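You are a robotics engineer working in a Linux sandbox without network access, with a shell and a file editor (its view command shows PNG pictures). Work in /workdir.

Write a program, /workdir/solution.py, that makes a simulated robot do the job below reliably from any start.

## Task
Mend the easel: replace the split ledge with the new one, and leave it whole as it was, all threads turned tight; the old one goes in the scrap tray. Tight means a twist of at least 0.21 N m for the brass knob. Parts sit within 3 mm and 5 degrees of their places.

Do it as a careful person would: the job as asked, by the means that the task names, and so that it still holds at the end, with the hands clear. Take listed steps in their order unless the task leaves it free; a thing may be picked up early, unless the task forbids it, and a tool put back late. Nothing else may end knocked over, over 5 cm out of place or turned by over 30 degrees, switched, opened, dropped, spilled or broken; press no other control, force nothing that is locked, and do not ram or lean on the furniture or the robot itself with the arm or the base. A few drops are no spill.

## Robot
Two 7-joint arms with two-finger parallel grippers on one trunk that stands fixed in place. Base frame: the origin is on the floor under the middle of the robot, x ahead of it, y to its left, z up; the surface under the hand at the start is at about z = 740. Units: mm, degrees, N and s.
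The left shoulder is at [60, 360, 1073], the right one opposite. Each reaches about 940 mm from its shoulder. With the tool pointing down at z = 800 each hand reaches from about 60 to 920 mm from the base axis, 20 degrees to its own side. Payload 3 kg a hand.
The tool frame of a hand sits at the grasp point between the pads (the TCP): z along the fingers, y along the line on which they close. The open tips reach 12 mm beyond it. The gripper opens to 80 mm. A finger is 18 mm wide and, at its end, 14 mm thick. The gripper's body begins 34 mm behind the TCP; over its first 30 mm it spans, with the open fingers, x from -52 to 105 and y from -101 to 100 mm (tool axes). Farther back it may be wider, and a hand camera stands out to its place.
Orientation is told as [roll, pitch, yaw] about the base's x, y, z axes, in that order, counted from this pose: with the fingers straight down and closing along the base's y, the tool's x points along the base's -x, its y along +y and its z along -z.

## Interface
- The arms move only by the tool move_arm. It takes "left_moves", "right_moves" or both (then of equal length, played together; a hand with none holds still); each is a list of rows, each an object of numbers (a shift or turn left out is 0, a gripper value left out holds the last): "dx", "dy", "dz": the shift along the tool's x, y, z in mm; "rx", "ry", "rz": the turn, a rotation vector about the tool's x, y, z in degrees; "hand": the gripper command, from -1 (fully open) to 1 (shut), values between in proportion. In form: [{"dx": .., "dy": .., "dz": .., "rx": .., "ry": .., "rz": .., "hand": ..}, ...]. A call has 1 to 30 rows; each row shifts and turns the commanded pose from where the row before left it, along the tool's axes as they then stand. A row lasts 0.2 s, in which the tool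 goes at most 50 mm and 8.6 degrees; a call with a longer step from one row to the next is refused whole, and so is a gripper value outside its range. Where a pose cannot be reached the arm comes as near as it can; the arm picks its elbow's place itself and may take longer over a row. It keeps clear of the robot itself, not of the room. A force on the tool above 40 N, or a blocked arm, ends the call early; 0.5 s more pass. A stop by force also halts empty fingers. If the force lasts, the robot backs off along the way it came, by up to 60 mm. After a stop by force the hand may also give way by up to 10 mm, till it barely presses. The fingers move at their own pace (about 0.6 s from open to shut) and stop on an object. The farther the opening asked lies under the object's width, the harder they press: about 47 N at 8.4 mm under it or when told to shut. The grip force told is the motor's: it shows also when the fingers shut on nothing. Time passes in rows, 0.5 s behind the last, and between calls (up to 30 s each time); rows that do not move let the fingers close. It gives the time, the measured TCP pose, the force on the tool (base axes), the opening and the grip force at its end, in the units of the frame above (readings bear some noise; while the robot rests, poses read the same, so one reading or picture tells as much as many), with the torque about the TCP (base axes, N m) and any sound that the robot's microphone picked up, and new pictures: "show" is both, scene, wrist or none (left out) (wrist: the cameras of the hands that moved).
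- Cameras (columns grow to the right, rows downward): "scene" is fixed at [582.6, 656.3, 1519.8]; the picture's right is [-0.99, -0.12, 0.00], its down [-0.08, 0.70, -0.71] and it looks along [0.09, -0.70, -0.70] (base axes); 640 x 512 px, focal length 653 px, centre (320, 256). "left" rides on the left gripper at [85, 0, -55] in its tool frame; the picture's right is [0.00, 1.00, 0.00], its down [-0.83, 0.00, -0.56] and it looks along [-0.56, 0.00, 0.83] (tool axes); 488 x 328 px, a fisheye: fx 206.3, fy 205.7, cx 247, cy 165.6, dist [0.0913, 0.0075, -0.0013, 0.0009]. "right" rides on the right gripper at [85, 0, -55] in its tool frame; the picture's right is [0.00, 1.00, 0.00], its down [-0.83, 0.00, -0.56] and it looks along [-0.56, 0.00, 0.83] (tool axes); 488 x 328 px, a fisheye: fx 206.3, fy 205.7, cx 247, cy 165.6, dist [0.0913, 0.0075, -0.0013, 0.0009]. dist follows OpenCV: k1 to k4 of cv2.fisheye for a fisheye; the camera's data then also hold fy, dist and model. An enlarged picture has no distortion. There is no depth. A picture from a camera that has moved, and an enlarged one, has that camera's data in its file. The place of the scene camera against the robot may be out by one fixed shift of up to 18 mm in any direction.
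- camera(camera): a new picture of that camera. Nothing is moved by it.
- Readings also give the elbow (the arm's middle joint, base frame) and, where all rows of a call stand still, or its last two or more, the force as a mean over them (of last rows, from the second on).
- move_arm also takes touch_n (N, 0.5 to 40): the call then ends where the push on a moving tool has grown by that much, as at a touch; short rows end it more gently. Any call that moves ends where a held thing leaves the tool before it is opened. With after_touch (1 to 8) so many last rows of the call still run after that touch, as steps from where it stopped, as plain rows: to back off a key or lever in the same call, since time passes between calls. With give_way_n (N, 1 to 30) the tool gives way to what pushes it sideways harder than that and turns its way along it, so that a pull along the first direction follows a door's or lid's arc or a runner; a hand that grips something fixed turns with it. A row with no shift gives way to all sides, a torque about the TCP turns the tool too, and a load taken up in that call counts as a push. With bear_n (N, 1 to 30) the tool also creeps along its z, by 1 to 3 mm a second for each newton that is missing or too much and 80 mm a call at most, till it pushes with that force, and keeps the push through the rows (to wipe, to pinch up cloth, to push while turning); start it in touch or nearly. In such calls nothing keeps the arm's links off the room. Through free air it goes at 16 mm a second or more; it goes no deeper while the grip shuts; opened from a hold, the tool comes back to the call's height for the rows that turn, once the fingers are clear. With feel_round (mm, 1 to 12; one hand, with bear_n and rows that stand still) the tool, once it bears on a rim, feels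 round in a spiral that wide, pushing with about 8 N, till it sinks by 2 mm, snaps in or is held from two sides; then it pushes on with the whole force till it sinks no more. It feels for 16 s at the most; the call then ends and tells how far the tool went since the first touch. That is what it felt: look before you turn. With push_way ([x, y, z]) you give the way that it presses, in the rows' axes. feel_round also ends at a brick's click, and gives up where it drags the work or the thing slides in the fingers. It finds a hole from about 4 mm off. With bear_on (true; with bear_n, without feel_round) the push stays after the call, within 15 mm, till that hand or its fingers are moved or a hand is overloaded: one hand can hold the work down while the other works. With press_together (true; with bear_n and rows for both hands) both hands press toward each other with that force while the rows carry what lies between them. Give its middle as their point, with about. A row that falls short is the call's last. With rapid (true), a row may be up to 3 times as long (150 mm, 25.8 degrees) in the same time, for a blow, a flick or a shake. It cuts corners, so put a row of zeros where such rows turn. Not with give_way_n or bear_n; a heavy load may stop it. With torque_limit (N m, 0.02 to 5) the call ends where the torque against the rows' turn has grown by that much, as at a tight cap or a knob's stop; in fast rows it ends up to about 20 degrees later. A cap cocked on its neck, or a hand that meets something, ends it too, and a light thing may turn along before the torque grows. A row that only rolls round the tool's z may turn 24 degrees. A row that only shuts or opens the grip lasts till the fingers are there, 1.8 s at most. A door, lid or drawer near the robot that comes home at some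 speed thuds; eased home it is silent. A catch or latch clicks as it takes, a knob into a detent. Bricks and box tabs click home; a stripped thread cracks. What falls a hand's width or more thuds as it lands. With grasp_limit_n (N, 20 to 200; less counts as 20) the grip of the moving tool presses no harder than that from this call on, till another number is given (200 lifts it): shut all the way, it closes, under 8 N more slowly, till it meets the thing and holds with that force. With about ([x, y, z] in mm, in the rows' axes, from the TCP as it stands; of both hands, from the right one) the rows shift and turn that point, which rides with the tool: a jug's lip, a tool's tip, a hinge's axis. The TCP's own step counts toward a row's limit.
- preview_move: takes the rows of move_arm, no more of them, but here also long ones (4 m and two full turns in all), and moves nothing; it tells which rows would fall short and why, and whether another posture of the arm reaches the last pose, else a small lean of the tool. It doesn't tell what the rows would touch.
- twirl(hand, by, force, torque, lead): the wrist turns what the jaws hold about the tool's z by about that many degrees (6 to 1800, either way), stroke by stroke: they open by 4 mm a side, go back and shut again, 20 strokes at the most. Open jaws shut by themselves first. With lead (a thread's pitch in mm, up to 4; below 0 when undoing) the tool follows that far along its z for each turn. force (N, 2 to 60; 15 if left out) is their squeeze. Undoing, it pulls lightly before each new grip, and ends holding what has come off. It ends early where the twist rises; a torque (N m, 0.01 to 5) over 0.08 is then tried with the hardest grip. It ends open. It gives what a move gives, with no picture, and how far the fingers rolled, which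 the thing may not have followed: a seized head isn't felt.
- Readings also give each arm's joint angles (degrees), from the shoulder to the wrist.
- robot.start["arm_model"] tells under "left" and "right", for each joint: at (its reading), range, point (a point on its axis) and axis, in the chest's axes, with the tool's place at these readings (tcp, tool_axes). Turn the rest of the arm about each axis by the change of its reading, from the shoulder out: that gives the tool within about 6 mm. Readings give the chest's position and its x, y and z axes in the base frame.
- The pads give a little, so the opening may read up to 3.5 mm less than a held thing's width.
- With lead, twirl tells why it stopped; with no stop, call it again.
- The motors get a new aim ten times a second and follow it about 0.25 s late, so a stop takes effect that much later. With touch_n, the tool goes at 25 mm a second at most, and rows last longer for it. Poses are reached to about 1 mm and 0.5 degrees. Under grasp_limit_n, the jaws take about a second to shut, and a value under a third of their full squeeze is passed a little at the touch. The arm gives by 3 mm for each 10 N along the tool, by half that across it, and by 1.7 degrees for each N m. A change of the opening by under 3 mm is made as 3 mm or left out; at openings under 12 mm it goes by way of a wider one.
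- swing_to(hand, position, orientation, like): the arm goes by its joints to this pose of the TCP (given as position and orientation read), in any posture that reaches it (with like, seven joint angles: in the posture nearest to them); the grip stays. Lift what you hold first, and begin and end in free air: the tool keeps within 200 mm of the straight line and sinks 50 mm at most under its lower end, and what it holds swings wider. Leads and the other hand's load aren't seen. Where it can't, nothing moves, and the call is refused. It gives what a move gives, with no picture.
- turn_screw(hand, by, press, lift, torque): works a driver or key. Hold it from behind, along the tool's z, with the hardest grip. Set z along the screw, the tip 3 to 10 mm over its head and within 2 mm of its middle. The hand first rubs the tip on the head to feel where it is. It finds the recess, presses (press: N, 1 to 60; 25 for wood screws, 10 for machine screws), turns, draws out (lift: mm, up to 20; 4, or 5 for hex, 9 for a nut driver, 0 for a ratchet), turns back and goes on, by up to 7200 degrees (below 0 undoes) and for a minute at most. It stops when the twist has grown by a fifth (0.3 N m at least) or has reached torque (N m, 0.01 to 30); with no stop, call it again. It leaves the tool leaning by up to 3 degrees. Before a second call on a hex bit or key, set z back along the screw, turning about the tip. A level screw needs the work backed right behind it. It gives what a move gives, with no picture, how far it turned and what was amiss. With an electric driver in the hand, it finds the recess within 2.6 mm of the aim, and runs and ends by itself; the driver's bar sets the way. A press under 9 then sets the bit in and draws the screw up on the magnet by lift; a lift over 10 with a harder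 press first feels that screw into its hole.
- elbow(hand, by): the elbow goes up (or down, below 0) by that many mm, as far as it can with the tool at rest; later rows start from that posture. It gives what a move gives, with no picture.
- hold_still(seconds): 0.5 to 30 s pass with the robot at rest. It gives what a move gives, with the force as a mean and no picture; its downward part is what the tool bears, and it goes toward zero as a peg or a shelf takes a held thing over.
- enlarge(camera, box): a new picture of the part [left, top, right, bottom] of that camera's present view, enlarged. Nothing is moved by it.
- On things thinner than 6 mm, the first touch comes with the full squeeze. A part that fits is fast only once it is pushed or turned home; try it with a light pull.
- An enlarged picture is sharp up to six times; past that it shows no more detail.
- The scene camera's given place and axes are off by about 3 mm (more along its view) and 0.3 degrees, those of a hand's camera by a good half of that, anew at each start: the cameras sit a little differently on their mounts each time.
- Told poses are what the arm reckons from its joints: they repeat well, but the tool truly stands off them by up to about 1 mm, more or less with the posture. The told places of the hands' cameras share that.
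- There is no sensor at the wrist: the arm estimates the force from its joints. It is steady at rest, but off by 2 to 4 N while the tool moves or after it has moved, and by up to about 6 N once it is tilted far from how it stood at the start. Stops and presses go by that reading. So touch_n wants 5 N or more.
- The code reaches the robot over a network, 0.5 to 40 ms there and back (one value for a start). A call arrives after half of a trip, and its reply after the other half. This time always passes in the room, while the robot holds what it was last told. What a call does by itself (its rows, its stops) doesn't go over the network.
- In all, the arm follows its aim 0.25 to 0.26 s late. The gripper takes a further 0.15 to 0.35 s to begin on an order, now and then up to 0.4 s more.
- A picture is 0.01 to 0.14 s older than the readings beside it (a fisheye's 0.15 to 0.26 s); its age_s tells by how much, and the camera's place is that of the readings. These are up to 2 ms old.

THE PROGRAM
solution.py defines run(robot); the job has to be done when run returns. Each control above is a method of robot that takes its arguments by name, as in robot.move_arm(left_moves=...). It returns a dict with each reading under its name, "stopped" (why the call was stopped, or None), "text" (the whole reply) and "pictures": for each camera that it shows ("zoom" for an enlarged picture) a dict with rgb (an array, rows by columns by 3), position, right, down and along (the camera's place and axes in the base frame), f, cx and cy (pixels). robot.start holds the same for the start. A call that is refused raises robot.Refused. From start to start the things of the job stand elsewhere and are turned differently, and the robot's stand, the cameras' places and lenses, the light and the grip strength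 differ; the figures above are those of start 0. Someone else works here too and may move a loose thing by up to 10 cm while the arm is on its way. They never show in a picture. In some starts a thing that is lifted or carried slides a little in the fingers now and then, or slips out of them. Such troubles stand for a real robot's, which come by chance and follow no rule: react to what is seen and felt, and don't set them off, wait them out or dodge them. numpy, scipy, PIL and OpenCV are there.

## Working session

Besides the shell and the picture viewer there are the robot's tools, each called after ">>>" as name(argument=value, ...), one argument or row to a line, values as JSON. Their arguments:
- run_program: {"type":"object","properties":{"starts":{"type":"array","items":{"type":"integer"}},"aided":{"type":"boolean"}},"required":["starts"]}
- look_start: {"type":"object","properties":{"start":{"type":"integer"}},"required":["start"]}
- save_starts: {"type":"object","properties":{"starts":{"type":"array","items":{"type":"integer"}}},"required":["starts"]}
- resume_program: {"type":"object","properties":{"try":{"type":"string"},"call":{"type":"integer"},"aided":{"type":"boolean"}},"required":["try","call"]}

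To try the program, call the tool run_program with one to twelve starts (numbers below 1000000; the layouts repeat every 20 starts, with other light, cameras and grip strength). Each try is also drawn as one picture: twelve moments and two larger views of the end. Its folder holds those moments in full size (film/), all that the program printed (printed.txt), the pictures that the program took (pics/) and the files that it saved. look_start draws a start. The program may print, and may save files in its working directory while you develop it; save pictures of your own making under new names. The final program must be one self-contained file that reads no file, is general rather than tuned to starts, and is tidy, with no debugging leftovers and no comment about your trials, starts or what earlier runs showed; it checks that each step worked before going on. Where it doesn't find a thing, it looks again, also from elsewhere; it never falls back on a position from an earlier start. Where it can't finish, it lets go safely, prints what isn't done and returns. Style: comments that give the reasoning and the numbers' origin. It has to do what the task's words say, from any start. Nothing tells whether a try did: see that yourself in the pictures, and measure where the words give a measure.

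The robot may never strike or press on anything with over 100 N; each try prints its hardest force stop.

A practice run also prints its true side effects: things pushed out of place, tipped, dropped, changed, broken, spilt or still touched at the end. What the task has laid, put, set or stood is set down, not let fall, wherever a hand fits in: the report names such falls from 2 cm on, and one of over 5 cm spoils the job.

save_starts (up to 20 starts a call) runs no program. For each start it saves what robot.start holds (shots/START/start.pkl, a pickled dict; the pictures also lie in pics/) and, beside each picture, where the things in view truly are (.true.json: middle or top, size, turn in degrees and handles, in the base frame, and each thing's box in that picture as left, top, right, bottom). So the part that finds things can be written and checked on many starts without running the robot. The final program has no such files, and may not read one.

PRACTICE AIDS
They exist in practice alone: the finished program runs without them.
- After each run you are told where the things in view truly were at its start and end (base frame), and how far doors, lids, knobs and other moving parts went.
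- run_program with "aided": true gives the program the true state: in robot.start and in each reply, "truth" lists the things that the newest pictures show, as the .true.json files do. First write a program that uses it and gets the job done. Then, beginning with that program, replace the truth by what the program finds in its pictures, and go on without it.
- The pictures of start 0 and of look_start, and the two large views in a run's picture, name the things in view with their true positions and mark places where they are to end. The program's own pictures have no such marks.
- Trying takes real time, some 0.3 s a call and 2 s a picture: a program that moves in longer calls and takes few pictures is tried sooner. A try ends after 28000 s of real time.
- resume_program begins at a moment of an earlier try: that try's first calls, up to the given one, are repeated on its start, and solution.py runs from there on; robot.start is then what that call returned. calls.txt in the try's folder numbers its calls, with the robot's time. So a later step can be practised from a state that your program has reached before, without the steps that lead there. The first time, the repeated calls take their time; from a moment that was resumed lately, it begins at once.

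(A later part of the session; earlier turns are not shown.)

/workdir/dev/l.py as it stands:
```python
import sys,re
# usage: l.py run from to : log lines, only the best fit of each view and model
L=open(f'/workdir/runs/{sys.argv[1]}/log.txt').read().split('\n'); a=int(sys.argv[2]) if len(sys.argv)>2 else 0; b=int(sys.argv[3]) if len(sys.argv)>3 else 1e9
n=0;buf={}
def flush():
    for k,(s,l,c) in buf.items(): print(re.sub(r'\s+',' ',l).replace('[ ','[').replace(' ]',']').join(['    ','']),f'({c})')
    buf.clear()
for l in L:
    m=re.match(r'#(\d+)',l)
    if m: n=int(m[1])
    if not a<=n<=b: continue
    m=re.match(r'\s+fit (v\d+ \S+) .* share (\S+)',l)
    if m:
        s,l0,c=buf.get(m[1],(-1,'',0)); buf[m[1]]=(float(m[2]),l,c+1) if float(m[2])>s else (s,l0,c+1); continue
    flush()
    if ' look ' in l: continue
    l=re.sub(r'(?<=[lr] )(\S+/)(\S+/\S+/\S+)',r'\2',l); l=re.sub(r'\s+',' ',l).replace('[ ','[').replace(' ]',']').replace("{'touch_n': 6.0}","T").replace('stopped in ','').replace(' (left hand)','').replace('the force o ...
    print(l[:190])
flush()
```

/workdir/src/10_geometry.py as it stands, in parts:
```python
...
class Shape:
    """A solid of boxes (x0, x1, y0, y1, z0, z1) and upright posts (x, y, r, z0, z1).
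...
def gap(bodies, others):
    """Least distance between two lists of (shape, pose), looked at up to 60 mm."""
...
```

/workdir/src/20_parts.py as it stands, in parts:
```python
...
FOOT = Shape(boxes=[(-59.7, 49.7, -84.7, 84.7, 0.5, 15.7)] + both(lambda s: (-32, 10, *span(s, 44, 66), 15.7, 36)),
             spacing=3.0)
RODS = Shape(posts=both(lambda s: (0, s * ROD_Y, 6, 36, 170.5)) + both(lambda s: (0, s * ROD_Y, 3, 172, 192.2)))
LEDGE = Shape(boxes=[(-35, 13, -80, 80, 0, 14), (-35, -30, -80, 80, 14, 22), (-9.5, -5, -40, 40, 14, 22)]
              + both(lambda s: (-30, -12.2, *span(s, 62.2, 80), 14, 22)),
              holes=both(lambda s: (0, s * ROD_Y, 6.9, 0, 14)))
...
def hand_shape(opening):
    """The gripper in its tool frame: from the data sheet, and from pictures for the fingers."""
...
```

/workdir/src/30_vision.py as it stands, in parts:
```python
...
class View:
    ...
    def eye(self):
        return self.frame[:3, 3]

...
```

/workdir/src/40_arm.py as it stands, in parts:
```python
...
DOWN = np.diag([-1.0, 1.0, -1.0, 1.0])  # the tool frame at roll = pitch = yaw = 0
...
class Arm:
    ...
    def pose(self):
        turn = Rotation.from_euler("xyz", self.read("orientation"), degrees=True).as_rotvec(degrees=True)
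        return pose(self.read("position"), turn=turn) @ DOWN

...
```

View /workdir/start0/pics/000_scene.png

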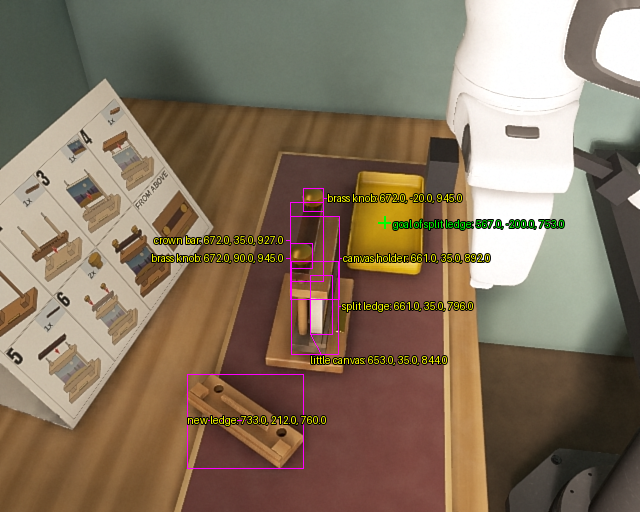

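```bash
cd /workdir; cat dev/v.py | head -60; cat > dev/t8.py <<'EOF'
from v import *
for name,shape,seat,grip,width in (("ledge",LEDGE,(0,0,36),(-20,8,27),30),):
  for side in (1,-1):
    x,y,z=grip
    T=pose(seat)@pose((x,side*y,z),-90*side)@DOWN
    H=hand_shape(width+18)
    for i,b in enumerate(H.boxes):
        s=Shape(boxes=[b.ravel()],spacing=2.)
        print(side,i,b.ravel(),round(gap([(s,T)],[(RODS,np.eye(4))]),1),round(gap([(s,T)],[(FOOT,np.eye(4))]),1))
    s=Shape(posts=H.posts); print(gap([(s,T)],[(RODS,np.eye(4))]))
EOF
cd dev; python3 t8.py
```

```text
import json,glob,sys,os
from PIL import Image
for f in sorted(glob.glob('/workdir/src/[0-3]*.py')): exec(compile(open(f).read(),f,'exec'))
np.set_printoptions(precision=2,suppress=True,linewidth=170)
def load(f):
    if not os.path.exists(f): f='/workdir/runs/'+f
    p={k:np.array(v) if isinstance(v,list) else v for k,v in json.load(open(f.replace('.png','.json'))).items()}
    p['rgb']=np.array(Image.open(f).convert('RGB')); return p
def draw(view,items,k=2,crop=None):
    im=cv2.resize(view.rgb,None,fx=k,fy=k,interpolation=cv2.INTER_CUBIC)
    allp=[]
    for (model,T),col in zip(items,[(0,255,0),(0,255,255),(255,0,255),(255,255,0)]*4):
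        P,D=view.outline(model,T)
        for u,v in view.project(P)*k: cv2.circle(im,(int((u-.5)*8),int((v-.5)*8)),6,col,-1,cv2.LINE_AA,3); allp.append((u,v))
    if crop and allp:
        a=np.maximum(np.min(allp,0)-crop,0).astype(int);b=(np.max(allp,0)+crop).astype(int); im=im[a[1]:b[1],a[0]:b[0]]
    return im
def sheet(ims,cols=3,f='/workdir/dev/m.png'):
    rows=[ims[i:i+cols] for i in range(0,len(ims),cols)]
    W=max(sum(i.shape[1] for i in r) for r in rows);H=sum(max(i.shape[0] for i in r) for r in rows)
    o=np.zeros((H,W,3),np.uint8);y=0
    for r in rows:
        x=0
        for i in r: o[y:y+i.shape[0],x:x+i.shape[1]]=i;x+=i.shape[1]
        y+=max(i.shape[0] for i in r)
    Image.fromarray(o).save(f); print(o.shape)
def show(T): return f"{T[:3,3]} {turn_of(T)}"
def truth(k):
    d={}
    for c in ['scene','left','right']:
        for o in json.load(open(f'/workdir/shots/{k}/pics/000_{c}.true.json'))['things']: d[o['name']]=o
    return dTraceback (most recent call last):
  File "/workdir/dev/t8.py", line 5, in <module>
    T=pose(seat)@pose((x,side*y,z),-90*side)@DOWN
                                             ^^^^
NameError: name 'DOWN' is not defined. Did you mean: 'CROWN'?
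```

```bash
cd /workdir; python3 dev/l.py 014_start8 40 175 | cut -c1-170
```

```text
#40 133s l unscrew/centre_on/move T [672.4 89.6 953.8] [0.1 -0.1 80.] F[-0.8 -0.7 0.7] Tz -0.16 w42.0 g0.0 q7 101 
#41 209s l take_off/unscrew {'by': -900, 'force': 20, 'lead': -1.0} [671.7 90.9 956.] [-0.2 -0.7 80.1] F[-0.6 0.3 -0.7] Tz -0.15 w42.2 g0.0 q7 102 ['fingers rolled: -900.
     fit v42 KNOB [672.49 89.91 937.86] [0. 0. 170.1] share 0.87 moved [0.68 -1.2 0.85] (3)
#43 210s l unscrew/centre_on/move T [672.7 90.1 957.1] [0.1 -0.3 80.1] F[-1.2 0.7 0.4] Tz -0.1 w42.2 g0.0 q7 102 
#44 256s l take_off/unscrew {'by': -900, 'force': 20, 'lead': -1.0} [671.9 90.3 963.] [-0.2 0. 80.3] F[-1.5 0.4 -0.1] Tz -0.15 w27.3 g16.6 q7 102 STOP it has come off its
#45 258s l unscrew/clasp/set_fingers [671.9 90.3 962.8] [-0.2 -0.1 80.3] F[-1.6 0.4 -0.1] Tz -0.15 w26.8 g45.1 q7 102 
#46 259s l draw_off/feel_to/move T [671.8 90.4 967.1] [-0.2 -0.1 80.3] F[-1.5 -0.7 -0.4] Tz -0.18 w26.8 g45.2 q7 102 
#47 260s l withdraw/rise/move [672. 90.6 982.3] [-0.2 -0.1 80.3] F[-1. 0.5 -0.2] Tz -0.09 w26.8 g45.2 q7 102 
== park left
#48 265s l go/travel/move [703.3 414. 982.1] [-0.2 0. -89.8] F[-0.7 -0.1 0.4] Tz -0.11 w26.8 g44.8 q7 -93 
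#49 268s l go/travel/move [703.9 413.5 817.9] [0.3 0. -90.6] F[-0.5 0.1 1.4] Tz -0.14 w26.8 g47.0 q7 -92 
== see_load left
     fit v50 KNOB [704.6 406.69 801.27] [-0. -0.3 -0.6] share 0.85 moved [0.68 -0.81 -1.63] (28)
 in hand [-6.8 0.68 -2.36] [-0. -0. -0.]
#51 271s l set_down/feel_to/move T [702.6 420.9 773.8] [0.3 0. -90.2] F[-0.6 -0.9 0.5] Tz -0.03 w26.8 g46.6 q7 -92 
#52 273s l set_down/feel_to/move T [703.1 420.7 765.9] [-0.2 0. -90.2] F[-0.4 0.3 0.8] Tz -0.06 w26.8 g47.1 q7 -91 STOP row 7: touch; the commanded pose now li 
#53 274s l set_down/feel_to/move T [703.1 420.7 765.9] [-0.3 0. -90.2] F[-1. 0.3 1.4] Tz -0.06 w26.8 g47.1 q7 -91 STOP row 3: touch; the commanded pose now li 
#54 275s l set_down/let_go/set_fingers [703.1 420.7 765.9] [-0.2 0. -90.2] F[-0.5 0.2 1.] Tz -0.06 w45.8 g0.0 q7 -91 
#55 277s l withdraw/rise/move [702.9 421. 811.4] [-0.2 0. -90.2] F[-1.4 -0.1 0.1] Tz -0.04 w45.8 g0.2 q7 -92 
== take_off right knob
#56 278s l unscrew/reach_round/set_fingers [702.9 421. 811.2] [-0.2 0. -90.2] F[-1.3 -0.1 -0.1] Tz -0.05 w45.8 g0.1 q7 -92 
#57 280s l go/travel/move [702.7 421.3 989.1] [-0.2 0. -90.2] F[-0.6 0.1 0.4] Tz -0.07 w45.8 g0.1 q7 -93 
#58 283s l go/travel/move [673.2 -21.7 1004.6] [-0.3 0.1 -90.2] F[-0.7 -0.5 -0.1] Tz -0.15 w45.8 g0.0 q7 -53 
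     fit v59 EASEL [672.3 33.84 749.2] [0. 0. -0.06] share 0.85 moved [0.09 0. 0.] (1)
#60 285s l go/travel/move [671.8 -20.5 989.6] [0.1 -0.3 -90.2] F[-1.6 0.3 -0.3] Tz -0.16 w45.8 g0.0 q7 -52 
#61 286s l reach_round/feel_to/move T [673.1 -21.2 959.5] [0.1 0.2 -90.1] F[-0.6 0.2 0.] Tz 0.01 w45.8 g0.2 q7 -52 
#62 288s l reach_round/feel_to/move T [672.4 -21.3 953.] [0.1 0.2 -90.1] F[-1.4 -0.5 2.] Tz -0.04 w45.8 g0.1 q7 -52 
     fit v63 KNOB [672.45 -21.44 932.58] [0. 0. -0.06] share 0.91 moved [0.2 -0.28 -0.62] (3)
#64 289s l reach_round/centre_on/move T [671.3 -22.1 950.9] [-0.3 -0.2 -90.1] F[-1.1 0.1 0.4] Tz 0.06 w45.8 g0.0 q7 -52 
#65 291s l unscrew/clasp/set_fingers [671.7 -22.1 951.] [-0.3 -0.2 -90.1] F[-0.7 0.6 1.] Tz 0.02 w26.6 g46.5 q7 -52 
#66 294s l take_off/unscrew/roll [673.6 -19.3 951.5] [-0.3 0. 30.6] F[1.4 4.8 2.] Tz -0.2 w26.6 g46.6 q7 61 
#67 355s l take_off/unscrew {'by': -900, 'force': 20, 'lead': -1.0} [671.7 -20.7 953.1] [-0.6 0.2 80.8] F[-0.4 0.5 1.2] Tz -0.08 w42.2 g0.0 q7 109 ['fingers rolled: -770.
     fit v68 KNOB [672.54 -20.55 935.41] [0. 0. 170.8] share 0.87 moved [0.66 0.25 1.31] (3)
#69 356s l unscrew/centre_on/move T [672.5 -20. 954.2] [-0.2 -0.1 80.8] F[-0.8 -0.3 0.1] Tz 0.0 w42.2 g0.0 q7 109 
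#70 419s l take_off/unscrew {'by': -900, 'force': 20, 'lead': -1.0} [671.9 -20.4 956.5] [0.2 -0.4 71.1] F[-1.2 -0.6 0.9] Tz -0.13 w42.2 g0.1 q7 100 ['fingers rolled: -710
     fit v71 KNOB [672.83 -20.39 937.01] [0. 0. 161.1] share 0.87 moved [0.7 2.05 -1.87] (3)
#72 420s l unscrew/centre_on/move T [673.3 -20. 956.4] [-0.1 0.3 71.1] F[-1.3 0.1 1.1] Tz -0.13 w42.2 g0.0 q7 100 
#73 480s l take_off/unscrew {'by': -900, 'force': 20, 'lead': -1.0} [672. -19.6 961.6] [-0.1 0.2 71.] F[-0.8 -0.3 0.2] Tz -0.17 w27.1 g16.7 q7 100 STOP it has come off it
#74 482s l unscrew/clasp/set_fingers [672. -19.5 961.4] [-0.1 0.2 71.] F[-1. -0.4 0.4] Tz -0.18 w26.6 g45.0 q7 100 
#75 483s l draw_off/feel_to/move T [671.9 -19.6 967.4] [-0.1 0.2 71.] F[-0.4 -1.4 0.5] Tz -0.1 w26.6 g44.4 q7 100 
#76 484s l withdraw/rise/move [672. -19.5 982.3] [-0.1 0.2 71.] F[-0.4 0.3 -0.7] Tz -0.03 w26.6 g44.8 q7 100 
== park left
#77 489s l go/travel/move [621.3 413.6 982.8] [0. -0.1 -89.6] F[-1.4 0.5 0.8] Tz -0.05 w26.6 g44.6 q7 -95 
#78 491s l go/travel/move [622.3 414. 818.1] [0. -0.1 -90.1] F[-1. 0.9 1.1] Tz -0.13 w26.6 g44.6 q7 -96 
== see_load left
     fit v79 KNOB [622.67 413.2 800.1] [-0.1 0. -0.1] share 0.93 moved [0.37 -0.76 1.] (1)
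 in hand [-0.77 0.38 -1.] [0. 0. 0.]
#80 494s l set_down/feel_to/move T [622.8 414.9 775.3] [0. -0.1 -90.1] F[-0.4 0.1 0.5] Tz 0.02 w26.6 g44.7 q7 -96 
#81 496s l set_down/feel_to/move T [622.1 415.6 766.7] [-0.1 -0.1 -90.1] F[-1.8 0.7 1.1] Tz 0.06 w26.6 g44.2 q7 -96 STOP row 7: touch; the commanded pose now li 
#82 497s l set_down/feel_to/move T [622. 415.6 766.7] [-0.1 -0.1 -90.1] F[-2. 0.5 1.] Tz 0.04 w26.6 g43.9 q7 -96 STOP row 3: touch; the commanded pose now li 
#83 498s l set_down/let_go/set_fingers [622. 415.5 766.8] [0.3 0.3 -90.6] F[-0.9 -0.4 0.8] Tz 0.06 w45.5 g0.1 q7 -96 
#84 499s l withdraw/rise/move [622. 415.2 811.5] [0.3 0.3 -90.6] F[-0.2 -1.1 0.1] Tz -0.07 w45.5 g0.0 q7 -96 
== take_off crown bar
#85 500s l pick/reach_round/set_fingers [622.1 415.1 811.5] [0.3 0.3 -90.6] F[-0.2 -1. 0.1] Tz -0.08 w41.6 g0.0 q7 -96 
#86 502s l go/travel/move [622.8 415.4 975.8] [0.3 0.3 -90.6] F[-1.2 -0.6 1.] Tz -0.08 w41.6 g0.1 q7 -96 
#87 506s l go/travel/move [673.1 33.8 1003.4] [-0.2 0.4 -89.7] F[-1.5 0.7 0.6] Tz -0.1 w41.6 g0.0 q7 -58 
     fit v88 EASEL [673.23 33.87 749.2] [0. 0. -0.17] share 0.82 moved [0.92 0.03 0.] (1)
#89 507s l go/travel/move [674.4 33.9 966.8] [-0.1 -0.4 -90.2] F[-1.2 -0.2 0.1] Tz 0.04 w41.6 g0.2 q7 -58 
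#90 509s l reach_round/feel_to/move T [673. 33.6 943.8] [0.1 0. -90.2] F[-1. -0.7 -0.3] Tz -0.07 w41.6 g0.0 q7 -58 
#91 511s l reach_round/feel_to/move T [672.8 33.9 934.4] [0.1 0. -90.2] F[-0.4 -0.2 1.3] Tz 0.0 w41.6 g0.0 q7 -58 
     fit v92 CROWN [673.58 33.84 920.67] [0. 0. -0.17] share 0.92 moved [0.35 -0.03 -0.53] (3)
#93 512s l reach_round/centre_on/move T [674.3 34.1 934.4] [0.1 0. -90.2] F[-0.7 -0.3 0.2] Tz -0.08 w41.6 g0.1 q7 -58 
#94 513s l pick/clasp/set_fingers [672.9 33.9 934.1] [0. 0. -90.2] F[-3.4 1.4 0.2] Tz 0.0 w23.1 g47.0 q7 -58 
#95 515s l draw_off/feel_to/move T [674.3 34.3 961.7] [0. 0. -90.2] F[0. -0.3 0.] Tz -0.18 w23.1 g47.3 q7 -58 
#96 516s l withdraw/rise/move [674.3 34.2 976.9] [0. 0. -90.2] F[-0.7 0.3 1.2] Tz -0.03 w23.1 g47.3 q7 -58 
== park left
#97 519s l go/travel/move [513.4 195.1 976.8] [-0.1 0. -90.2] F[-0.3 -0.4 0.8] Tz -0.06 w23.1 g46.4 q7 -71 
#98 521s l go/travel/move [513.9 194.4 812.3] [0. 0. -90.2] F[-1. 0.2 0.8] Tz 0.04 w23.1 g46.4 q7 -66 
== see_load left
     fit v99 CROWN [514.38 193.94 798.7] [-0.12 0.26 -0.18] share 0.92 moved [0.48 -0.4 -0.17] (1)
 in hand [-0.43 0.54 0.1] [0.26 -0.12 -0.02]
#100 524s l set_down/feel_to/move T [513.5 194.7 771.1] [0. 0. -90.2] F[-1.2 0.3 0.3] Tz 0.13 w23.1 g46.4 q7 -64 
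#101 526s l set_down/feel_to/move T [513.2 194.3 761.9] [0.3 0.1 -90.3] F[-1.1 1.4 1.8] Tz 0.05 w23.1 g47.2 q7 -64 STOP row 8: touch; the commanded pose now li 
#102 527s l set_down/feel_to/move T [513.2 194.3 761.9] [0.3 0.1 -90.3] F[-1.8 0.2 2.6] Tz -0.02 w23.1 g47.0 q7 -64 STOP row 3: touch; the commanded pose now li 
#103 528s l set_down/let_go/set_fingers [513.1 194.1 761.9] [0.6 0.4 -90.3] F[-1.1 -0.5 0.2] Tz -0.02 w42.0 g0.0 q7 -63 
#104 529s l withdraw/rise/move [513.2 194.7 811.7] [0.6 0.4 -90.3] F[-1.2 -0.4 0.4] Tz 0.02 w42.0 g0.0 q7 -65 
== take_off canvas holder
#105 530s l pick/reach_round/set_fingers [513.2 194.7 811.7] [0.6 0.4 -90.3] F[-1.1 -0.4 0.5] Tz 0.02 w66.0 g0.1 q7 -65 
#106 532s l go/travel/move [513.9 195.1 976.1] [0.6 0.4 -90.3] F[0.2 0.2 1.1] Tz -0.12 w66.0 g0.1 q7 -70 
#107 535s l go/travel/move [662.3 33.7 1003.4] [0. 0.2 -90.2] F[-1. 0.3 -0.1] Tz -0.1 w66.0 g0.1 q7 -58 
     fit v108 EASEL [673.24 34.14 749.2] [0. 0. -0.3] share 0.67 moved [0.01 0.27 0.] (1)
#109 536s l go/travel/move [662.7 34.9 938.2] [-0.1 -0.4 -90.2] F[-1. -0.3 0.1] Tz 0.0 w66.0 g0.1 q7 -58 
#110 538s l reach_round/feel_to/move T [662. 33.7 913.1] [-0.2 0.1 -90.1] F[-0.9 -0.1 1.1] Tz -0.13 w66.0 g0.0 q7 -57 
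#111 540s l reach_round/feel_to/move T [662.8 34.1 906.9] [-0.1 0.1 -90.1] F[-0.8 -0.3 0.3] Tz 0.1 w66.0 g0.1 q7 -57 
     fit v112 HOLDER [673.04 33.59 888.97] [0. 0. -0.15] share 0.93 moved [-0.2 -0.55 -0.23] (3)
#113 541s l reach_round/centre_on/move T [662.1 33.6 906.1] [0.2 -0.3 -90.6] F[-0.7 0. 0.5] Tz 0.0 w66.0 g0.1 q7 -57 
#114 543s l pick/clasp/set_fingers [661.9 33.6 906.] [0.2 -0.3 -90.6] F[-0.8 -0.3 0.6] Tz 0.03 w47.3 g46.6 q7 -57 
#115 546s l draw_off/feel_to/move T [661.1 33.8 971.6] [0.2 -0.3 -90.6] F[-1.8 -0.7 0.4] Tz -0.06 w47.3 g46.4 q7 -58 
#116 547s l withdraw/rise/move [661.1 33.7 980.6] [0.2 -0.3 -90.6] F[-0.2 1.4 0.] Tz -0.14 w47.3 g47.3 q7 -58 
== park left
#117 550s l go/travel/move [535.8 365.1 982.4] [-8.8 -0.2 -90.7] F[-2.1 0.3 0.1] Tz -0.01 w47.3 g47.0 q7 -91 
#118 552s l go/travel/move [536.8 364.9 819.6] [-9.1 -0.2 -90.8] F[-1.4 -0.5 -0.4] Tz -0.08 w47.3 g46.9 q7 -90 
== see_load left
     fit v119 HOLDER [545.49 365.11 800.78] [0.09 9.45 -0.35] share 0.99 moved [0.58 0.19 -0.23] (1)
 in hand [0.25 0.66 0.14] [0.35 0.18 -0.48]
#120 555s l set_down/feel_to/move T [536.7 364.6 777.9] [-9.1 -0.2 -90.7] F[-1.4 -0.6 0.] Tz 0.0 w47.3 g46.7 q7 -91 
#121 557s l set_down/feel_to/move T [536.8 364.4 769.6] [-8.8 -0.5 -90.8] F[-1.7 -0.2 0.6] Tz -0.14 w47.3 g46.9 q7 -91 STOP row 6: touch; the commanded pose now li 
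#122 558s l set_down/feel_to/move T [536.9 364.5 769.6] [-8.8 -0.5 -90.8] F[-1.3 -0.1 0.4] Tz -0.2 w47.3 g47.2 q7 -91 STOP row 3: touch; the commanded pose now li 
#123 559s l set_down/let_go/set_fingers [536.3 363.6 769.6] [-8.8 -0.5 -90.8] F[-1.6 0.1 0.3] Tz -0.1 w66.2 g0.0 q7 -91 
#124 560s l withdraw/rise/move [536.3 364. 818.7] [-8.8 -0.5 -90.8] F[-0.7 1.9 -0.2] Tz -0.04 w66.2 g0.1 q7 -91 
== take_off canvas
#125 562s l pick/reach_round/set_fingers [536.4 364.1 818.6] [-8.8 -0.5 -90.8] F[-0.7 1.9 -0.1] Tz -0.04 w34.1 g0.0 q7 -91 
#126 564s l go/travel/move [536.4 364.3 976.6] [-8.8 -0.5 -90.8] F[-1.3 -0.1 0.3] Tz -0.2 w34.1 g0.1 q7 -92 
#127 567s l go/travel/move [655.6 42.8 1002.6] [-0.2 0.3 -90.3] F[-1.6 -0.1 0.8] Tz -0.04 w34.1 g0.0 q7 -58 
     fit v128 EASEL [672.83 34. 749.2] [0. 0. -0.33] share 0.70 moved [-0.41 -0.14 0.] (1)
#129 568s l go/travel/move [653.2 41.4 928.] [0.1 -0.1 -90.3] F[-0.9 0.1 0.] Tz -0.02 w34.1 g0.1 q7 -57 
#130 571s l reach_round/feel_to/move T [653.4 42.5 890.] [0.1 -0.1 -90.3] F[-1.9 0.3 0.1] Tz -0.07 w34.1 g0.2 q7 -57 
#131 572s l reach_round/feel_to/move T [653.4 42.4 882.4] [0.1 -0.1 -90.3] F[-1.1 0.6 1.] Tz -0.02 w34.1 g0.1 q7 -57 
     fit v132 CANVAS [653.33 33.37 799.11] [0. 0. -0.34] share 0.97 moved [0. -0.75 -0.09] (3)
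#133 574s l reach_round/centre_on/move T [653.7 41.1 881.5] [-0.3 0.2 -90.3] F[-1.3 -0.2 0.2] Tz -0.07 w34.1 g0.1 q7 -56 
#134 575s l pick/clasp/set_fingers [653.7 41.1 881.5] [-0.3 0.2 -90.3] F[-1.4 0. 0.2] Tz -0.07 w15.6 g46.9 q7 -56 
#135 581s l draw_off/feel_to/move T [653.5 40.9 1032.6] [-0.3 0.2 -90.3] F[-1.3 -0.6 -0.9] Tz -0.16 w15.6 g46.8 q7 -58 
#136 582s l draw_off/feel_to/move T [653.5 40.9 1032.1] [-0.3 0.3 -90.3] F[-1.3 -0.5 -0.8] Tz -0.17 w15.6 g46.7 q7 -58 
#137 583s l withdraw/rise/move [653.6 40.7 1045.4] [-0.3 0.2 -90.3] F[-1.1 0.2 0.] Tz -0.03 w15.6 g47.0 q7 -58 
== park left
#138 585s l go/travel/move [513.4 42.6 1045.9] [-0.3 0.2 -90.3] F[-0.8 0.8 0.8] Tz -0.07 w15.6 g46.8 q7 -55 
#139 587s l go/travel/move [513.1 41.9 881.1] [-0.3 0.3 -90.3] F[-0.8 -0.3 0.] Tz -0.03 w15.6 g47.3 q7 -49 
== see_load left
     fit v140 CANVAS [513.26 34.75 797.92] [0.46 0.24 -0.16] share 1.00 moved [0.2 0.44 -0.78] (1)
 in hand [0.18 0.53 0.12] [-0.06 0.16 -0.14]
#141 590s l set_down/feel_to/move T [512.6 42.8 841.] [0.1 -0.1 -90.3] F[-1.2 0. -0.4] Tz 0.06 w15.6 g47.3 q7 -48 
#142 592s l set_down/feel_to/move T [512.5 42.7 832.3] [-0.3 -0.4 -90.3] F[-1.1 -0.3 1.2] Tz -0.08 w15.6 g46.8 q7 -49 STOP row 7: touch; the commanded pose now li 
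#143 593s l set_down/feel_to/move T [512.5 41.6 831.6] [-0.1 0.1 -90.4] F[-1.8 -0.5 0.1] Tz 0.02 w15.6 g47.0 q7 -48 STOP row 4: touch; the commanded pose now li 
#144 594s l set_down/let_go/set_fingers [512.4 42.7 831.7] [0.3 -0.3 -90.4] F[-1. -0.5 0.1] Tz -0.08 w33.7 g0.0 q7 -48 
#145 595s l withdraw/rise/move [512.3 42.6 872.3] [0.3 -0.3 -90.4] F[-0.9 0.2 0.8] Tz -0.06 w33.7 g0.1 q7 -50 
== scrap split ledge
#146 598s l go/travel/move [575.5 334. 889.5] [-0.1 0. -90.6] F[-1.5 0.5 -0.6] Tz -0.08 w33.7 g0.0 q7 -86 
     fit v147 TRAY [566.67 -200.73 749.2] [0. 0. 0.05] share 0.76 moved [1.11 -1.31 0.] (5)
== calibrate right
#148 601s r go/travel/move [573.1 -265.2 975.4] [0.1 0.2 90.] F[-0.9 -0.3 -0.5] Tz -0.13 w80.1 g0.1 q7 -77 
#149 604s r go/travel/move [672.1 33.8 1018.6] [0. -0.1 89.9] F[-1.3 0. 0.7] Tz 0.03 w80.1 g0.0 q7 -45 
     fit v150 EASEL [672.71 35.42 751.1] [0. 0. 0.05] share 0.71 moved [-0.12 1.42 1.9] (3)
#151 605s r go/travel/move [673.6 34.9 1021.8] [0. -0.1 89.9] F[-0.8 0. -0.5] Tz -0.23 w80.1 g0.1 q7 -45 
     fit v152 EASEL [672.33 35.06 750.63] [-0.04 -0. -0.11] share 0.72 moved [0.01 -0.85 2.91] (3)
#153 609s r go/travel/move [672.5 36. 1020.4] [0.1 0.2 180.] F[-0.7 -0.1 -0.8] Tz -0.03 w80.1 g0.0 q7 -130 
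     fit v154 EASEL [671.4 34.04 748.48] [0.08 -0.02 -0.28] share 0.75 moved [-0.82 -0.04 -2.79] (3)
#155 615s r go/travel/move [672.5 35.6 1020.3] [0.2 0.1 -0.1] F[0.6 -0.5 0.] Tz 0.05 w80.1 g0.1 q7 40 
     fit v156 EASEL [674.2 34.97 749.89] [0.01 -0.16 0.09] share 0.75 moved [1.49 -0.45 -1.22] (3)
 camera [1.05 -0.47 0.03] [0. 0.03 0.] easel [672.62 34.27 749.61] [0. 0. -0.1]
#157 616s r pick/reach_round/set_fingers [672.6 35.3 1020.4] [0.2 0.1 0.] F[0.7 -0.5 -0.1] Tz 0.05 w48.0 g0.1 q7 40 
#158 620s r go/travel/move [652.3 43.3 1005.] [-0.2 0.3 90.] F[-0.5 0.2 -0.1] Tz -0.07 w48.0 g0.0 q7 -43 
     fit v159 EASEL [672.52 34.75 749.95] [0. 0. 0.24] share 0.67 moved [-0.1 0.48 0.34] (3)
!! scrap GiveUp('the hand has no room at the split ledge')
```

```bash
cd /workdir/dev; sed -i 's/^from v import \*/from v import *\nDOWN = np.diag([-1.0, 1.0, -1.0, 1.0])/' t8.py; python3 t8.py; cd ..; sed -n 1,200p dev/lib0.py; cat dev/e9.py
```

```text
1 0 [ -20.   20. -101.  100.  -50.  -34.] 21.0 60.0
1 1 [ -32.   32. -101.  100. -100.  -50.] 9.0 60.0
1 2 [-52. -30. -21.  21. -92. -45.] 5.0 60.0
1 3 [  30.   70.   -8.    8. -105.  -60.] 6.0 60.0
1 4 [ 66. 105. -16.  16. -75. -36.] 13.4 60.0
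1 5 [ -9.   9. -39. -24. -10.  12.] 52.1 33.5
1 6 [ -9.   9.  24.  39. -10.  12.] 32.2 30.9
1 7 [-11.  11. -52. -28. -34. -10.] 54.0 47.8
1 8 [-11.  11.  28.  52. -34. -10.] 30.9 44.7
0.10476744380294889
-1 0 [ -20.   20. -101.  100.  -50.  -34.] 21.0 60.0
-1 1 [ -32.   32. -101.  100. -100.  -50.] 9.0 60.0
-1 2 [-52. -30. -21.  21. -92. -45.] 5.0 60.0
-1 3 [  30.   70.   -8.    8. -105.  -60.] 6.0 60.0
-1 4 [ 66. 105. -16.  16. -75. -36.] 13.4 60.0
-1 5 [ -9.   9. -39. -24. -10.  12.] 32.2 30.9
-1 6 [ -9.   9.  24.  39. -10.  12.] 52.1 33.5
-1 7 [-11.  11. -52. -28. -34. -10.] 30.9 44.7
-1 8 [-11.  11.  28.  52. -34. -10.] 54.0 47.8
0.10476744380294889
import numpy as np, cv2, pickle, time
from scipy.spatial.transform import Rotation as Rot
np.set_printoptions(precision=2, suppress=True, linewidth=160)
DOWN = np.diag([-1.,1,-1])
def rot(r,p,y): return Rot.from_euler('xyz',[r,p,y],degrees=True).as_matrix()@DOWN
def proj(p, X):
    d=np.array(X,float)-p['position']
    x,y,z=d@p['right'],d@p['down'],d@p['along']
    if p.get('model')=='fisheye':
        r=np.hypot(x,y); t=np.arctan2(r,z); k=p['dist']
        td=t*(1+k[0]*t**2+k[1]*t**4+k[2]*t**6+k[3]*t**8)
        return p['cx']+p['f']*td*x/r, p['cy']+p['fy']*td*y/r
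    return p['cx']+p['f']*x/z, p['cy']+p['f']*y/z
class B:
    def __init__(s,robot):
        s.r=robot; s.st=dict(robot.start); s.cam={}
        s.cam.update(robot.start.get('pictures') or {})
    def take(s,r,tag=''):
        s.st.update(r); s.cam.update(r.get('pictures') or {}); s.last=r
        return r
    def pose(s,h): return np.array(s.st[h+'_position']), rot(*s.st[h+'_orientation'])
    def say(s,h,tag=''):
        t=s.st
        ex=[l for l in t['text'].split('\n') if not l.startswith(('left_','right_','chest','time','stop','left joints','right joints','hardest','fingers r','strokes'))]
        print(tag,'|',t['time'],h[0],t[h+'_position'],t[h+'_orientation'],'F',t[h+'_ft_force'],'Tz',t[h+'_wrist_torque'][2],'w',t[h+'_gripper_width'],t[h+'_grip_force'],('STOP '+t['stopped'][8:90]) if t['stopped'] else '',ex or '')
    def go(s,h,p=None,R=None,step=40,turn=8,hand=None,tag='go',**kw):
        p0,R0=s.pose(h)
        p=p0 if p is None else np.array(p,float); R=R0 if R is None else R
        rv=Rot.from_matrix(R0.T@R).as_rotvec(degrees=True)
        n=max(1,int(np.ceil(max(np.linalg.norm(p-p0)/step,np.linalg.norm(rv)/turn))))
        rows=[];Rc=R0
        for i in range(n):
            d=Rc.T@(p-p0)/n
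            row=dict(dx=d[0],dy=d[1],dz=d[2],rx=rv[0]/n,ry=rv[1]/n,rz=rv[2]/n)
            if hand is not None: row['hand']=hand
            rows.append({k:float(v) for k,v in row.items()}); Rc=Rc@Rot.from_rotvec(rv/n,degrees=True).as_matrix()
        for i in range(0,n,30):
            r=s.take(s.r.move_arm(**{h+'_moves':rows[i:i+30]},**kw))
            if r['stopped']: break
        (r['stopped'] or kw or tag!='go') and s.say(h,tag+' '+str(p)); return r
    def grip(s,h,w,**kw):
        r=s.take(s.r.move_arm(**{h+'_moves':[{'hand':float(1-w/40)}]},**kw)); s.say(h,f'grip {w}'); return r
    def shot(s,c): return s.take(s.r.camera(camera=c))['pictures'][c]
    def zoom(s,c,X,half,fresh=True):
        p=s.shot(c) if (fresh and c!='scene') or c not in s.cam else s.cam[c]
        u,v=proj(p,X); H,W=p['rgb'].shape[:2]; a=W/H
        u=min(max(u,half*a),W-half*a); v=min(max(v,half),H-half)
        r=s.r.enlarge(camera=c,box=[int(u-half*a),int(v-half),int(u+half*a),int(v+half)])
        return r['pictures']['zoom']
    def truth(s,name):
        return [t for t in s.st['truth'] if t['name']==name]
def run(robot):
    b=B(robot); h='left'
    def st(tag):
        t=dict(b.st); b.shot('scene'); k=b.truth('brass knob')[0]; e=b.truth('easel foot')
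        ex=[l for l in t['text'].split('\n') if not l.startswith(('left_','right_','chest','time','stop','hardest'))]
        print(tag,t[h+'_position'],t[h+'_orientation'][2],'Tz',t[h+'_wrist_torque'][2],t[h+'_ft_force'][2],t[h+'_gripper_width'],t[h+'_grip_force'],'knob',k['yaw'],e and (e[0]['centre'][:2],e[0]['yaw']),t['stopped'] or '',ex or '')
    def mv(rows,tag,**kw):
        b.take(robot.move_arm(**{h+'_moves':rows},**kw)); st(tag)
    mv([{'rz':-20}]*5+[{'rz':10},{},{}],'free')
    mv([{'hand':1}],'grip')
    mv([{'rz':8}]*6+[{}]*2,'8x6',bear_n=10)
    mv([{'rz':8}]*6+[{}]*2,'8x6',bear_n=10)
    mv([{'rz':20}]*4+[{}]*2,'20x4',bear_n=10)
    mv([{'hand':-.1}],'open'); mv([{'rz':-20}]*8+[{'rz':10},{},{}],'free')
    mv([{'hand':1}],'grip')
    mv([{'rz':23}]*4,'23x4')
    mv([{'rz':23}]*3,'23x3')
    b.take(robot.hold_still(seconds=2)); st('still')
    mv([{'hand':-.1}],'open');mv([{'hand':1}],'grip')
    for i in range(6): mv([{'rz':-3},{},{}],'-3')
    print(list(b.last.keys()))
```

```bash
cd /workdir; cd dev; K=1.2 python3 f.py 3 014_start8 132 140 147 159 108 63
```

```text
(1172, 1758, 3)
```

View /workdir/dev/m.png

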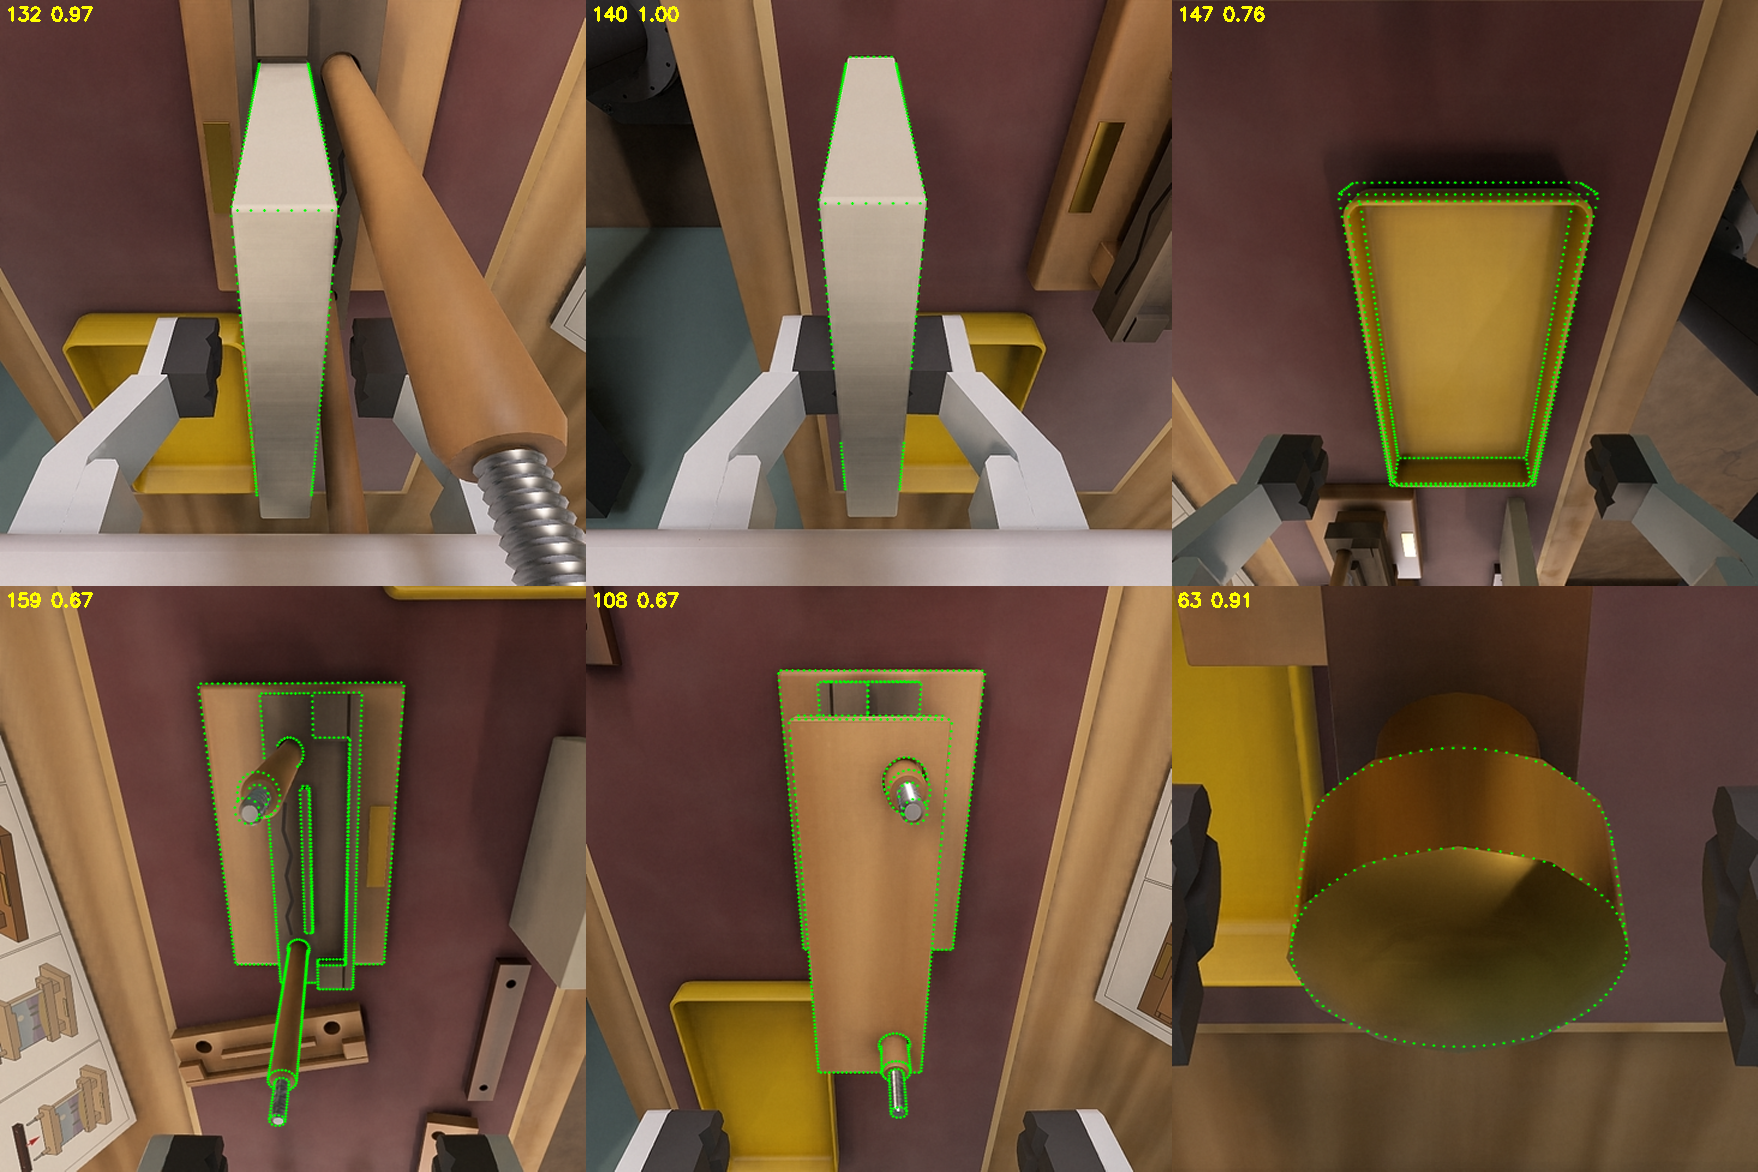

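```bash
cd /workdir/runs; cut -c1-170 012_start8/printed.txt | head -50; echo; cut -c1-170 011_start8/printed.txt | head -70
```

```text
free [671.5, 90.5, 951.2] 16.4 Tz -0.04 0.0 42.0 0.0 knob 45.0 ([667.0, 36.0], -90.0)  ["left joints allow a turn about the tool's z of: [280.0, -110.0]"]
grip [671.8, 91.1, 951.2] 16.4 Tz -0.03 0.5 26.6 46.3 knob 45.0 ([667.0, 36.0], -90.0)  ["left joints allow a turn about the tool's z of: [280.0, -110.0]"]
8x6 [673.2, 90.4, 949.7] -31.1 Tz 0.13 11.0 26.8 47.0 knob 31.0 ([667.0, 36.0], -90.0)  ["left joints allow a turn about the tool's z of: [230.0, -130.0]"]
8x6 [672.3, 89.3, 949.7] -79.3 Tz 0.27 10.0 26.6 46.9 knob 30.0 ([667.0, 36.0], -90.0)  ["left joints allow a turn about the tool's z of: [180.0, -180.0]"]
20x4 [671.9, 91.0, 949.8] -159.4 Tz 0.13 8.9 26.8 46.7 knob 28.0 ([667.0, 36.0], -90.0)  ["left joints allow a turn about the tool's z of: [100.0, -260.0]"]
open [671.9, 90.9, 949.8] -159.4 Tz -0.12 0.0 43.8 0.0 knob 28.0 ([667.0, 36.0], -90.0)  ["left joints allow a turn about the tool's z of: [100.0, -260.0]"]
free [670.4, 90.0, 944.2] -9.5 Tz -0.06 0.4 43.8 0.4 knob 29.0 ([675.0, 36.0], -90.0)  ["left joints allow a turn about the tool's z of: [250.0, -110.0]"]
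grip [671.7, 90.1, 944.1] -9.9 Tz -0.02 -0.2 0.0 36.4 knob 19.0 ([683.0, 44.0], -99.0)  ["left joints allow a turn about the tool's z of: [250.0, -110.0]"]
23x4 [671.4, 91.7, 945.4] -102.4 Tz 0.05 3.7 0.0 36.5 knob 19.0 ([687.0, 43.0], -99.0)  ["left joints allow a turn about the tool's z of: [160.0, -200.0]"]
23x3 [671.2, 91.4, 944.0] -171.5 Tz -0.03 -0.1 0.0 36.1 knob 19.0 ([683.0, 44.0], -99.0)  ["left joints allow a turn about the tool's z of: [90.0, -270.0]"]
still [671.4, 91.1, 944.0] -171.2 Tz -0.05 -0.1 0.0 36.1 knob 19.0 ([683.0, 44.0], -99.0)  
open [671.0, 91.6, 943.3] -171.4 Tz -0.14 -0.2 43.1 0.1 knob 19.0 ([686.0, 43.0], -99.0)  ["left joints allow a turn about the tool's z of: [90.0, -270.0]"]
grip [671.2, 90.5, 944.1] -170.9 Tz -0.05 -1.3 0.0 35.1 knob 19.0 ([683.0, 44.0], -99.0)  ["left joints allow a turn about the tool's z of: [90.0, -270.0]"]
-3 [670.9, 90.0, 944.0] -168.0 Tz -0.16 0.3 0.0 34.6 knob 19.0 ([683.0, 44.0], -99.0)  ["left joints allow a turn about the tool's z of: [90.0, -270.0]"]
-3 [670.5, 89.6, 944.1] -164.9 Tz -0.12 -0.6 0.0 34.7 knob 19.0 ([683.0, 44.0], -99.0)  ["left joints allow a turn about the tool's z of: [90.0, -290.0]"]
-3 [671.2, 89.1, 944.2] -162.0 Tz -0.23 1.0 0.0 34.7 knob 19.0 ([684.0, 44.0], -99.0)  ["left joints allow a turn about the tool's z of: [100.0, -260.0]"]
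-3 [670.8, 89.4, 944.4] -159.0 Tz -0.16 -0.3 0.0 34.8 knob 19.0 ([684.0, 44.0], -100.0)  ["left joints allow a turn about the tool's z of: [100.0, -260.0]"]
-3 [671.1, 89.0, 944.6] -156.1 Tz -0.05 -0.5 0.0 34.7 knob 19.0 ([684.0, 44.0], -100.0)  ["left joints allow a turn about the tool's z of: [100.0, -260.0]"]
-3 [671.0, 89.1, 944.6] -153.2 Tz -0.22 -0.4 0.0 35.0 knob 19.0 ([684.0, 44.0], -100.0)  ["left joints allow a turn about the tool's z of: [110.0, -270.0]"]
['stopped', 'text', 'taken', 'truth', 'pictures']

free+ -78.7 Tz -0.08 knob 45.0 945.0 easel ([667.0, 36.0], -90.0)  
free- -73.9 Tz -0.02 knob 45.0 945.0 easel ([667.0, 36.0], -90.0)  
free+ -75.8 Tz -0.03 knob 45.0 945.0 easel ([667.0, 36.0], -90.0)  
grip -75.8 Tz -0.06 knob 45.0 945.0 easel ([667.0, 36.0], -90.0)  
-1 -75.1 Tz -0.19 knob 45.0 945.0 easel ([667.0, 36.0], -90.0)  
-1 -74.2 Tz -0.17 knob 46.0 945.0 easel ([667.0, 36.0], -90.0)  
-1 -73.1 Tz -0.19 knob 47.0 945.0 easel ([667.0, 36.0], -90.0)  
-1 -72.2 Tz -0.19 knob 48.0 945.0 easel ([667.0, 36.0], -90.0)  
-1 -71.3 Tz -0.14 knob 49.0 945.0 easel ([667.0, 36.0], -90.0)  
-1 -69.9 Tz -0.1 knob 50.0 945.0 easel ([667.0, 36.0], -90.0)  
+2 -71.6 Tz 0.18 knob 48.0 945.0 easel ([667.0, 36.0], -90.0)  
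+2 -73.4 Tz 0.18 knob 46.0 945.0 easel ([667.0, 36.0], -90.0)  
+2 -75.4 Tz 0.23 knob 44.0 945.0 easel ([667.0, 36.0], -90.0)  
+2 -77.3 Tz 0.1 knob 43.0 945.0 easel ([667.0, 36.0], -90.0)  
+2 -79.5 Tz 0.15 knob 40.0 945.0 easel ([667.0, 36.0], -90.0)  
+2 -81.2 Tz 0.26 knob 39.0 945.0 easel ([667.0, 36.0], -90.0)  
+2 -83.3 Tz 0.29 knob 37.0 945.0 easel ([667.0, 36.0], -90.0)  
+2 -85.3 Tz 0.41 knob 36.0 945.0 easel ([667.0, 36.0], -90.0)  
+2 -87.3 Tz 0.29 knob 35.0 945.0 easel ([667.0, 36.0], -90.0)  
+2 -89.3 Tz 0.27 knob 34.0 945.0 easel ([667.0, 36.0], -90.0)  
+6 -95.3 Tz 0.11 knob 34.0 945.0 easel ([667.0, 36.0], -90.0)  
+6 -101.3 Tz 0.27 knob 34.0 945.0 easel ([667.0, 36.0], -90.0)  
+6 -107.1 Tz 0.32 knob 33.0 945.0 easel ([667.0, 36.0], -90.0)  
+6 -113.2 Tz 0.24 knob 33.0 945.0 easel ([667.0, 36.0], -90.0)  
+6 -119.4 Tz 0.15 knob 33.0 945.0 easel ([667.0, 36.0], -90.0)  
+6 -125.3 Tz 0.28 knob 32.0 945.0 easel ([667.0, 36.0], -90.0)  
-2 -124.2 Tz -0.17 knob 32.0 945.0 easel ([667.0, 36.0], -90.0)  
-2 -122.3 Tz -0.25 knob 33.0 945.0 easel ([667.0, 36.0], -90.0)  
-2 -120.3 Tz -0.4 knob 33.0 945.0 easel ([667.0, 36.0], -90.0)  
-2 -118.4 Tz -0.38 knob 34.0 945.0 easel ([667.0, 36.0], -90.0)  
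-2 -116.3 Tz -0.31 knob 34.0 945.0 easel ([667.0, 36.0], -90.0)  
-2 -114.6 Tz -0.38 knob 35.0 945.0 easel ([667.0, 36.0], -90.0)  
-2 -112.2 Tz -0.36 knob 38.0 945.0 easel ([667.0, 36.0], -90.0)  
-2 -110.5 Tz -0.23 knob 40.0 945.0 easel ([667.0, 36.0], -90.0)  
-8 -102.1 Tz -0.16 knob 48.0 945.0 easel ([667.0, 36.0], -90.0)  
-8 -94.1 Tz -0.1 knob 56.0 945.0 easel ([667.0, 36.0], -90.0)  
-8 -85.9 Tz -0.06 knob 64.0 945.0 easel ([667.0, 36.0], -90.0)  
-8 -77.8 Tz -0.02 knob 72.0 945.0 easel ([667.0, 36.0], -90.0)  
taken
```

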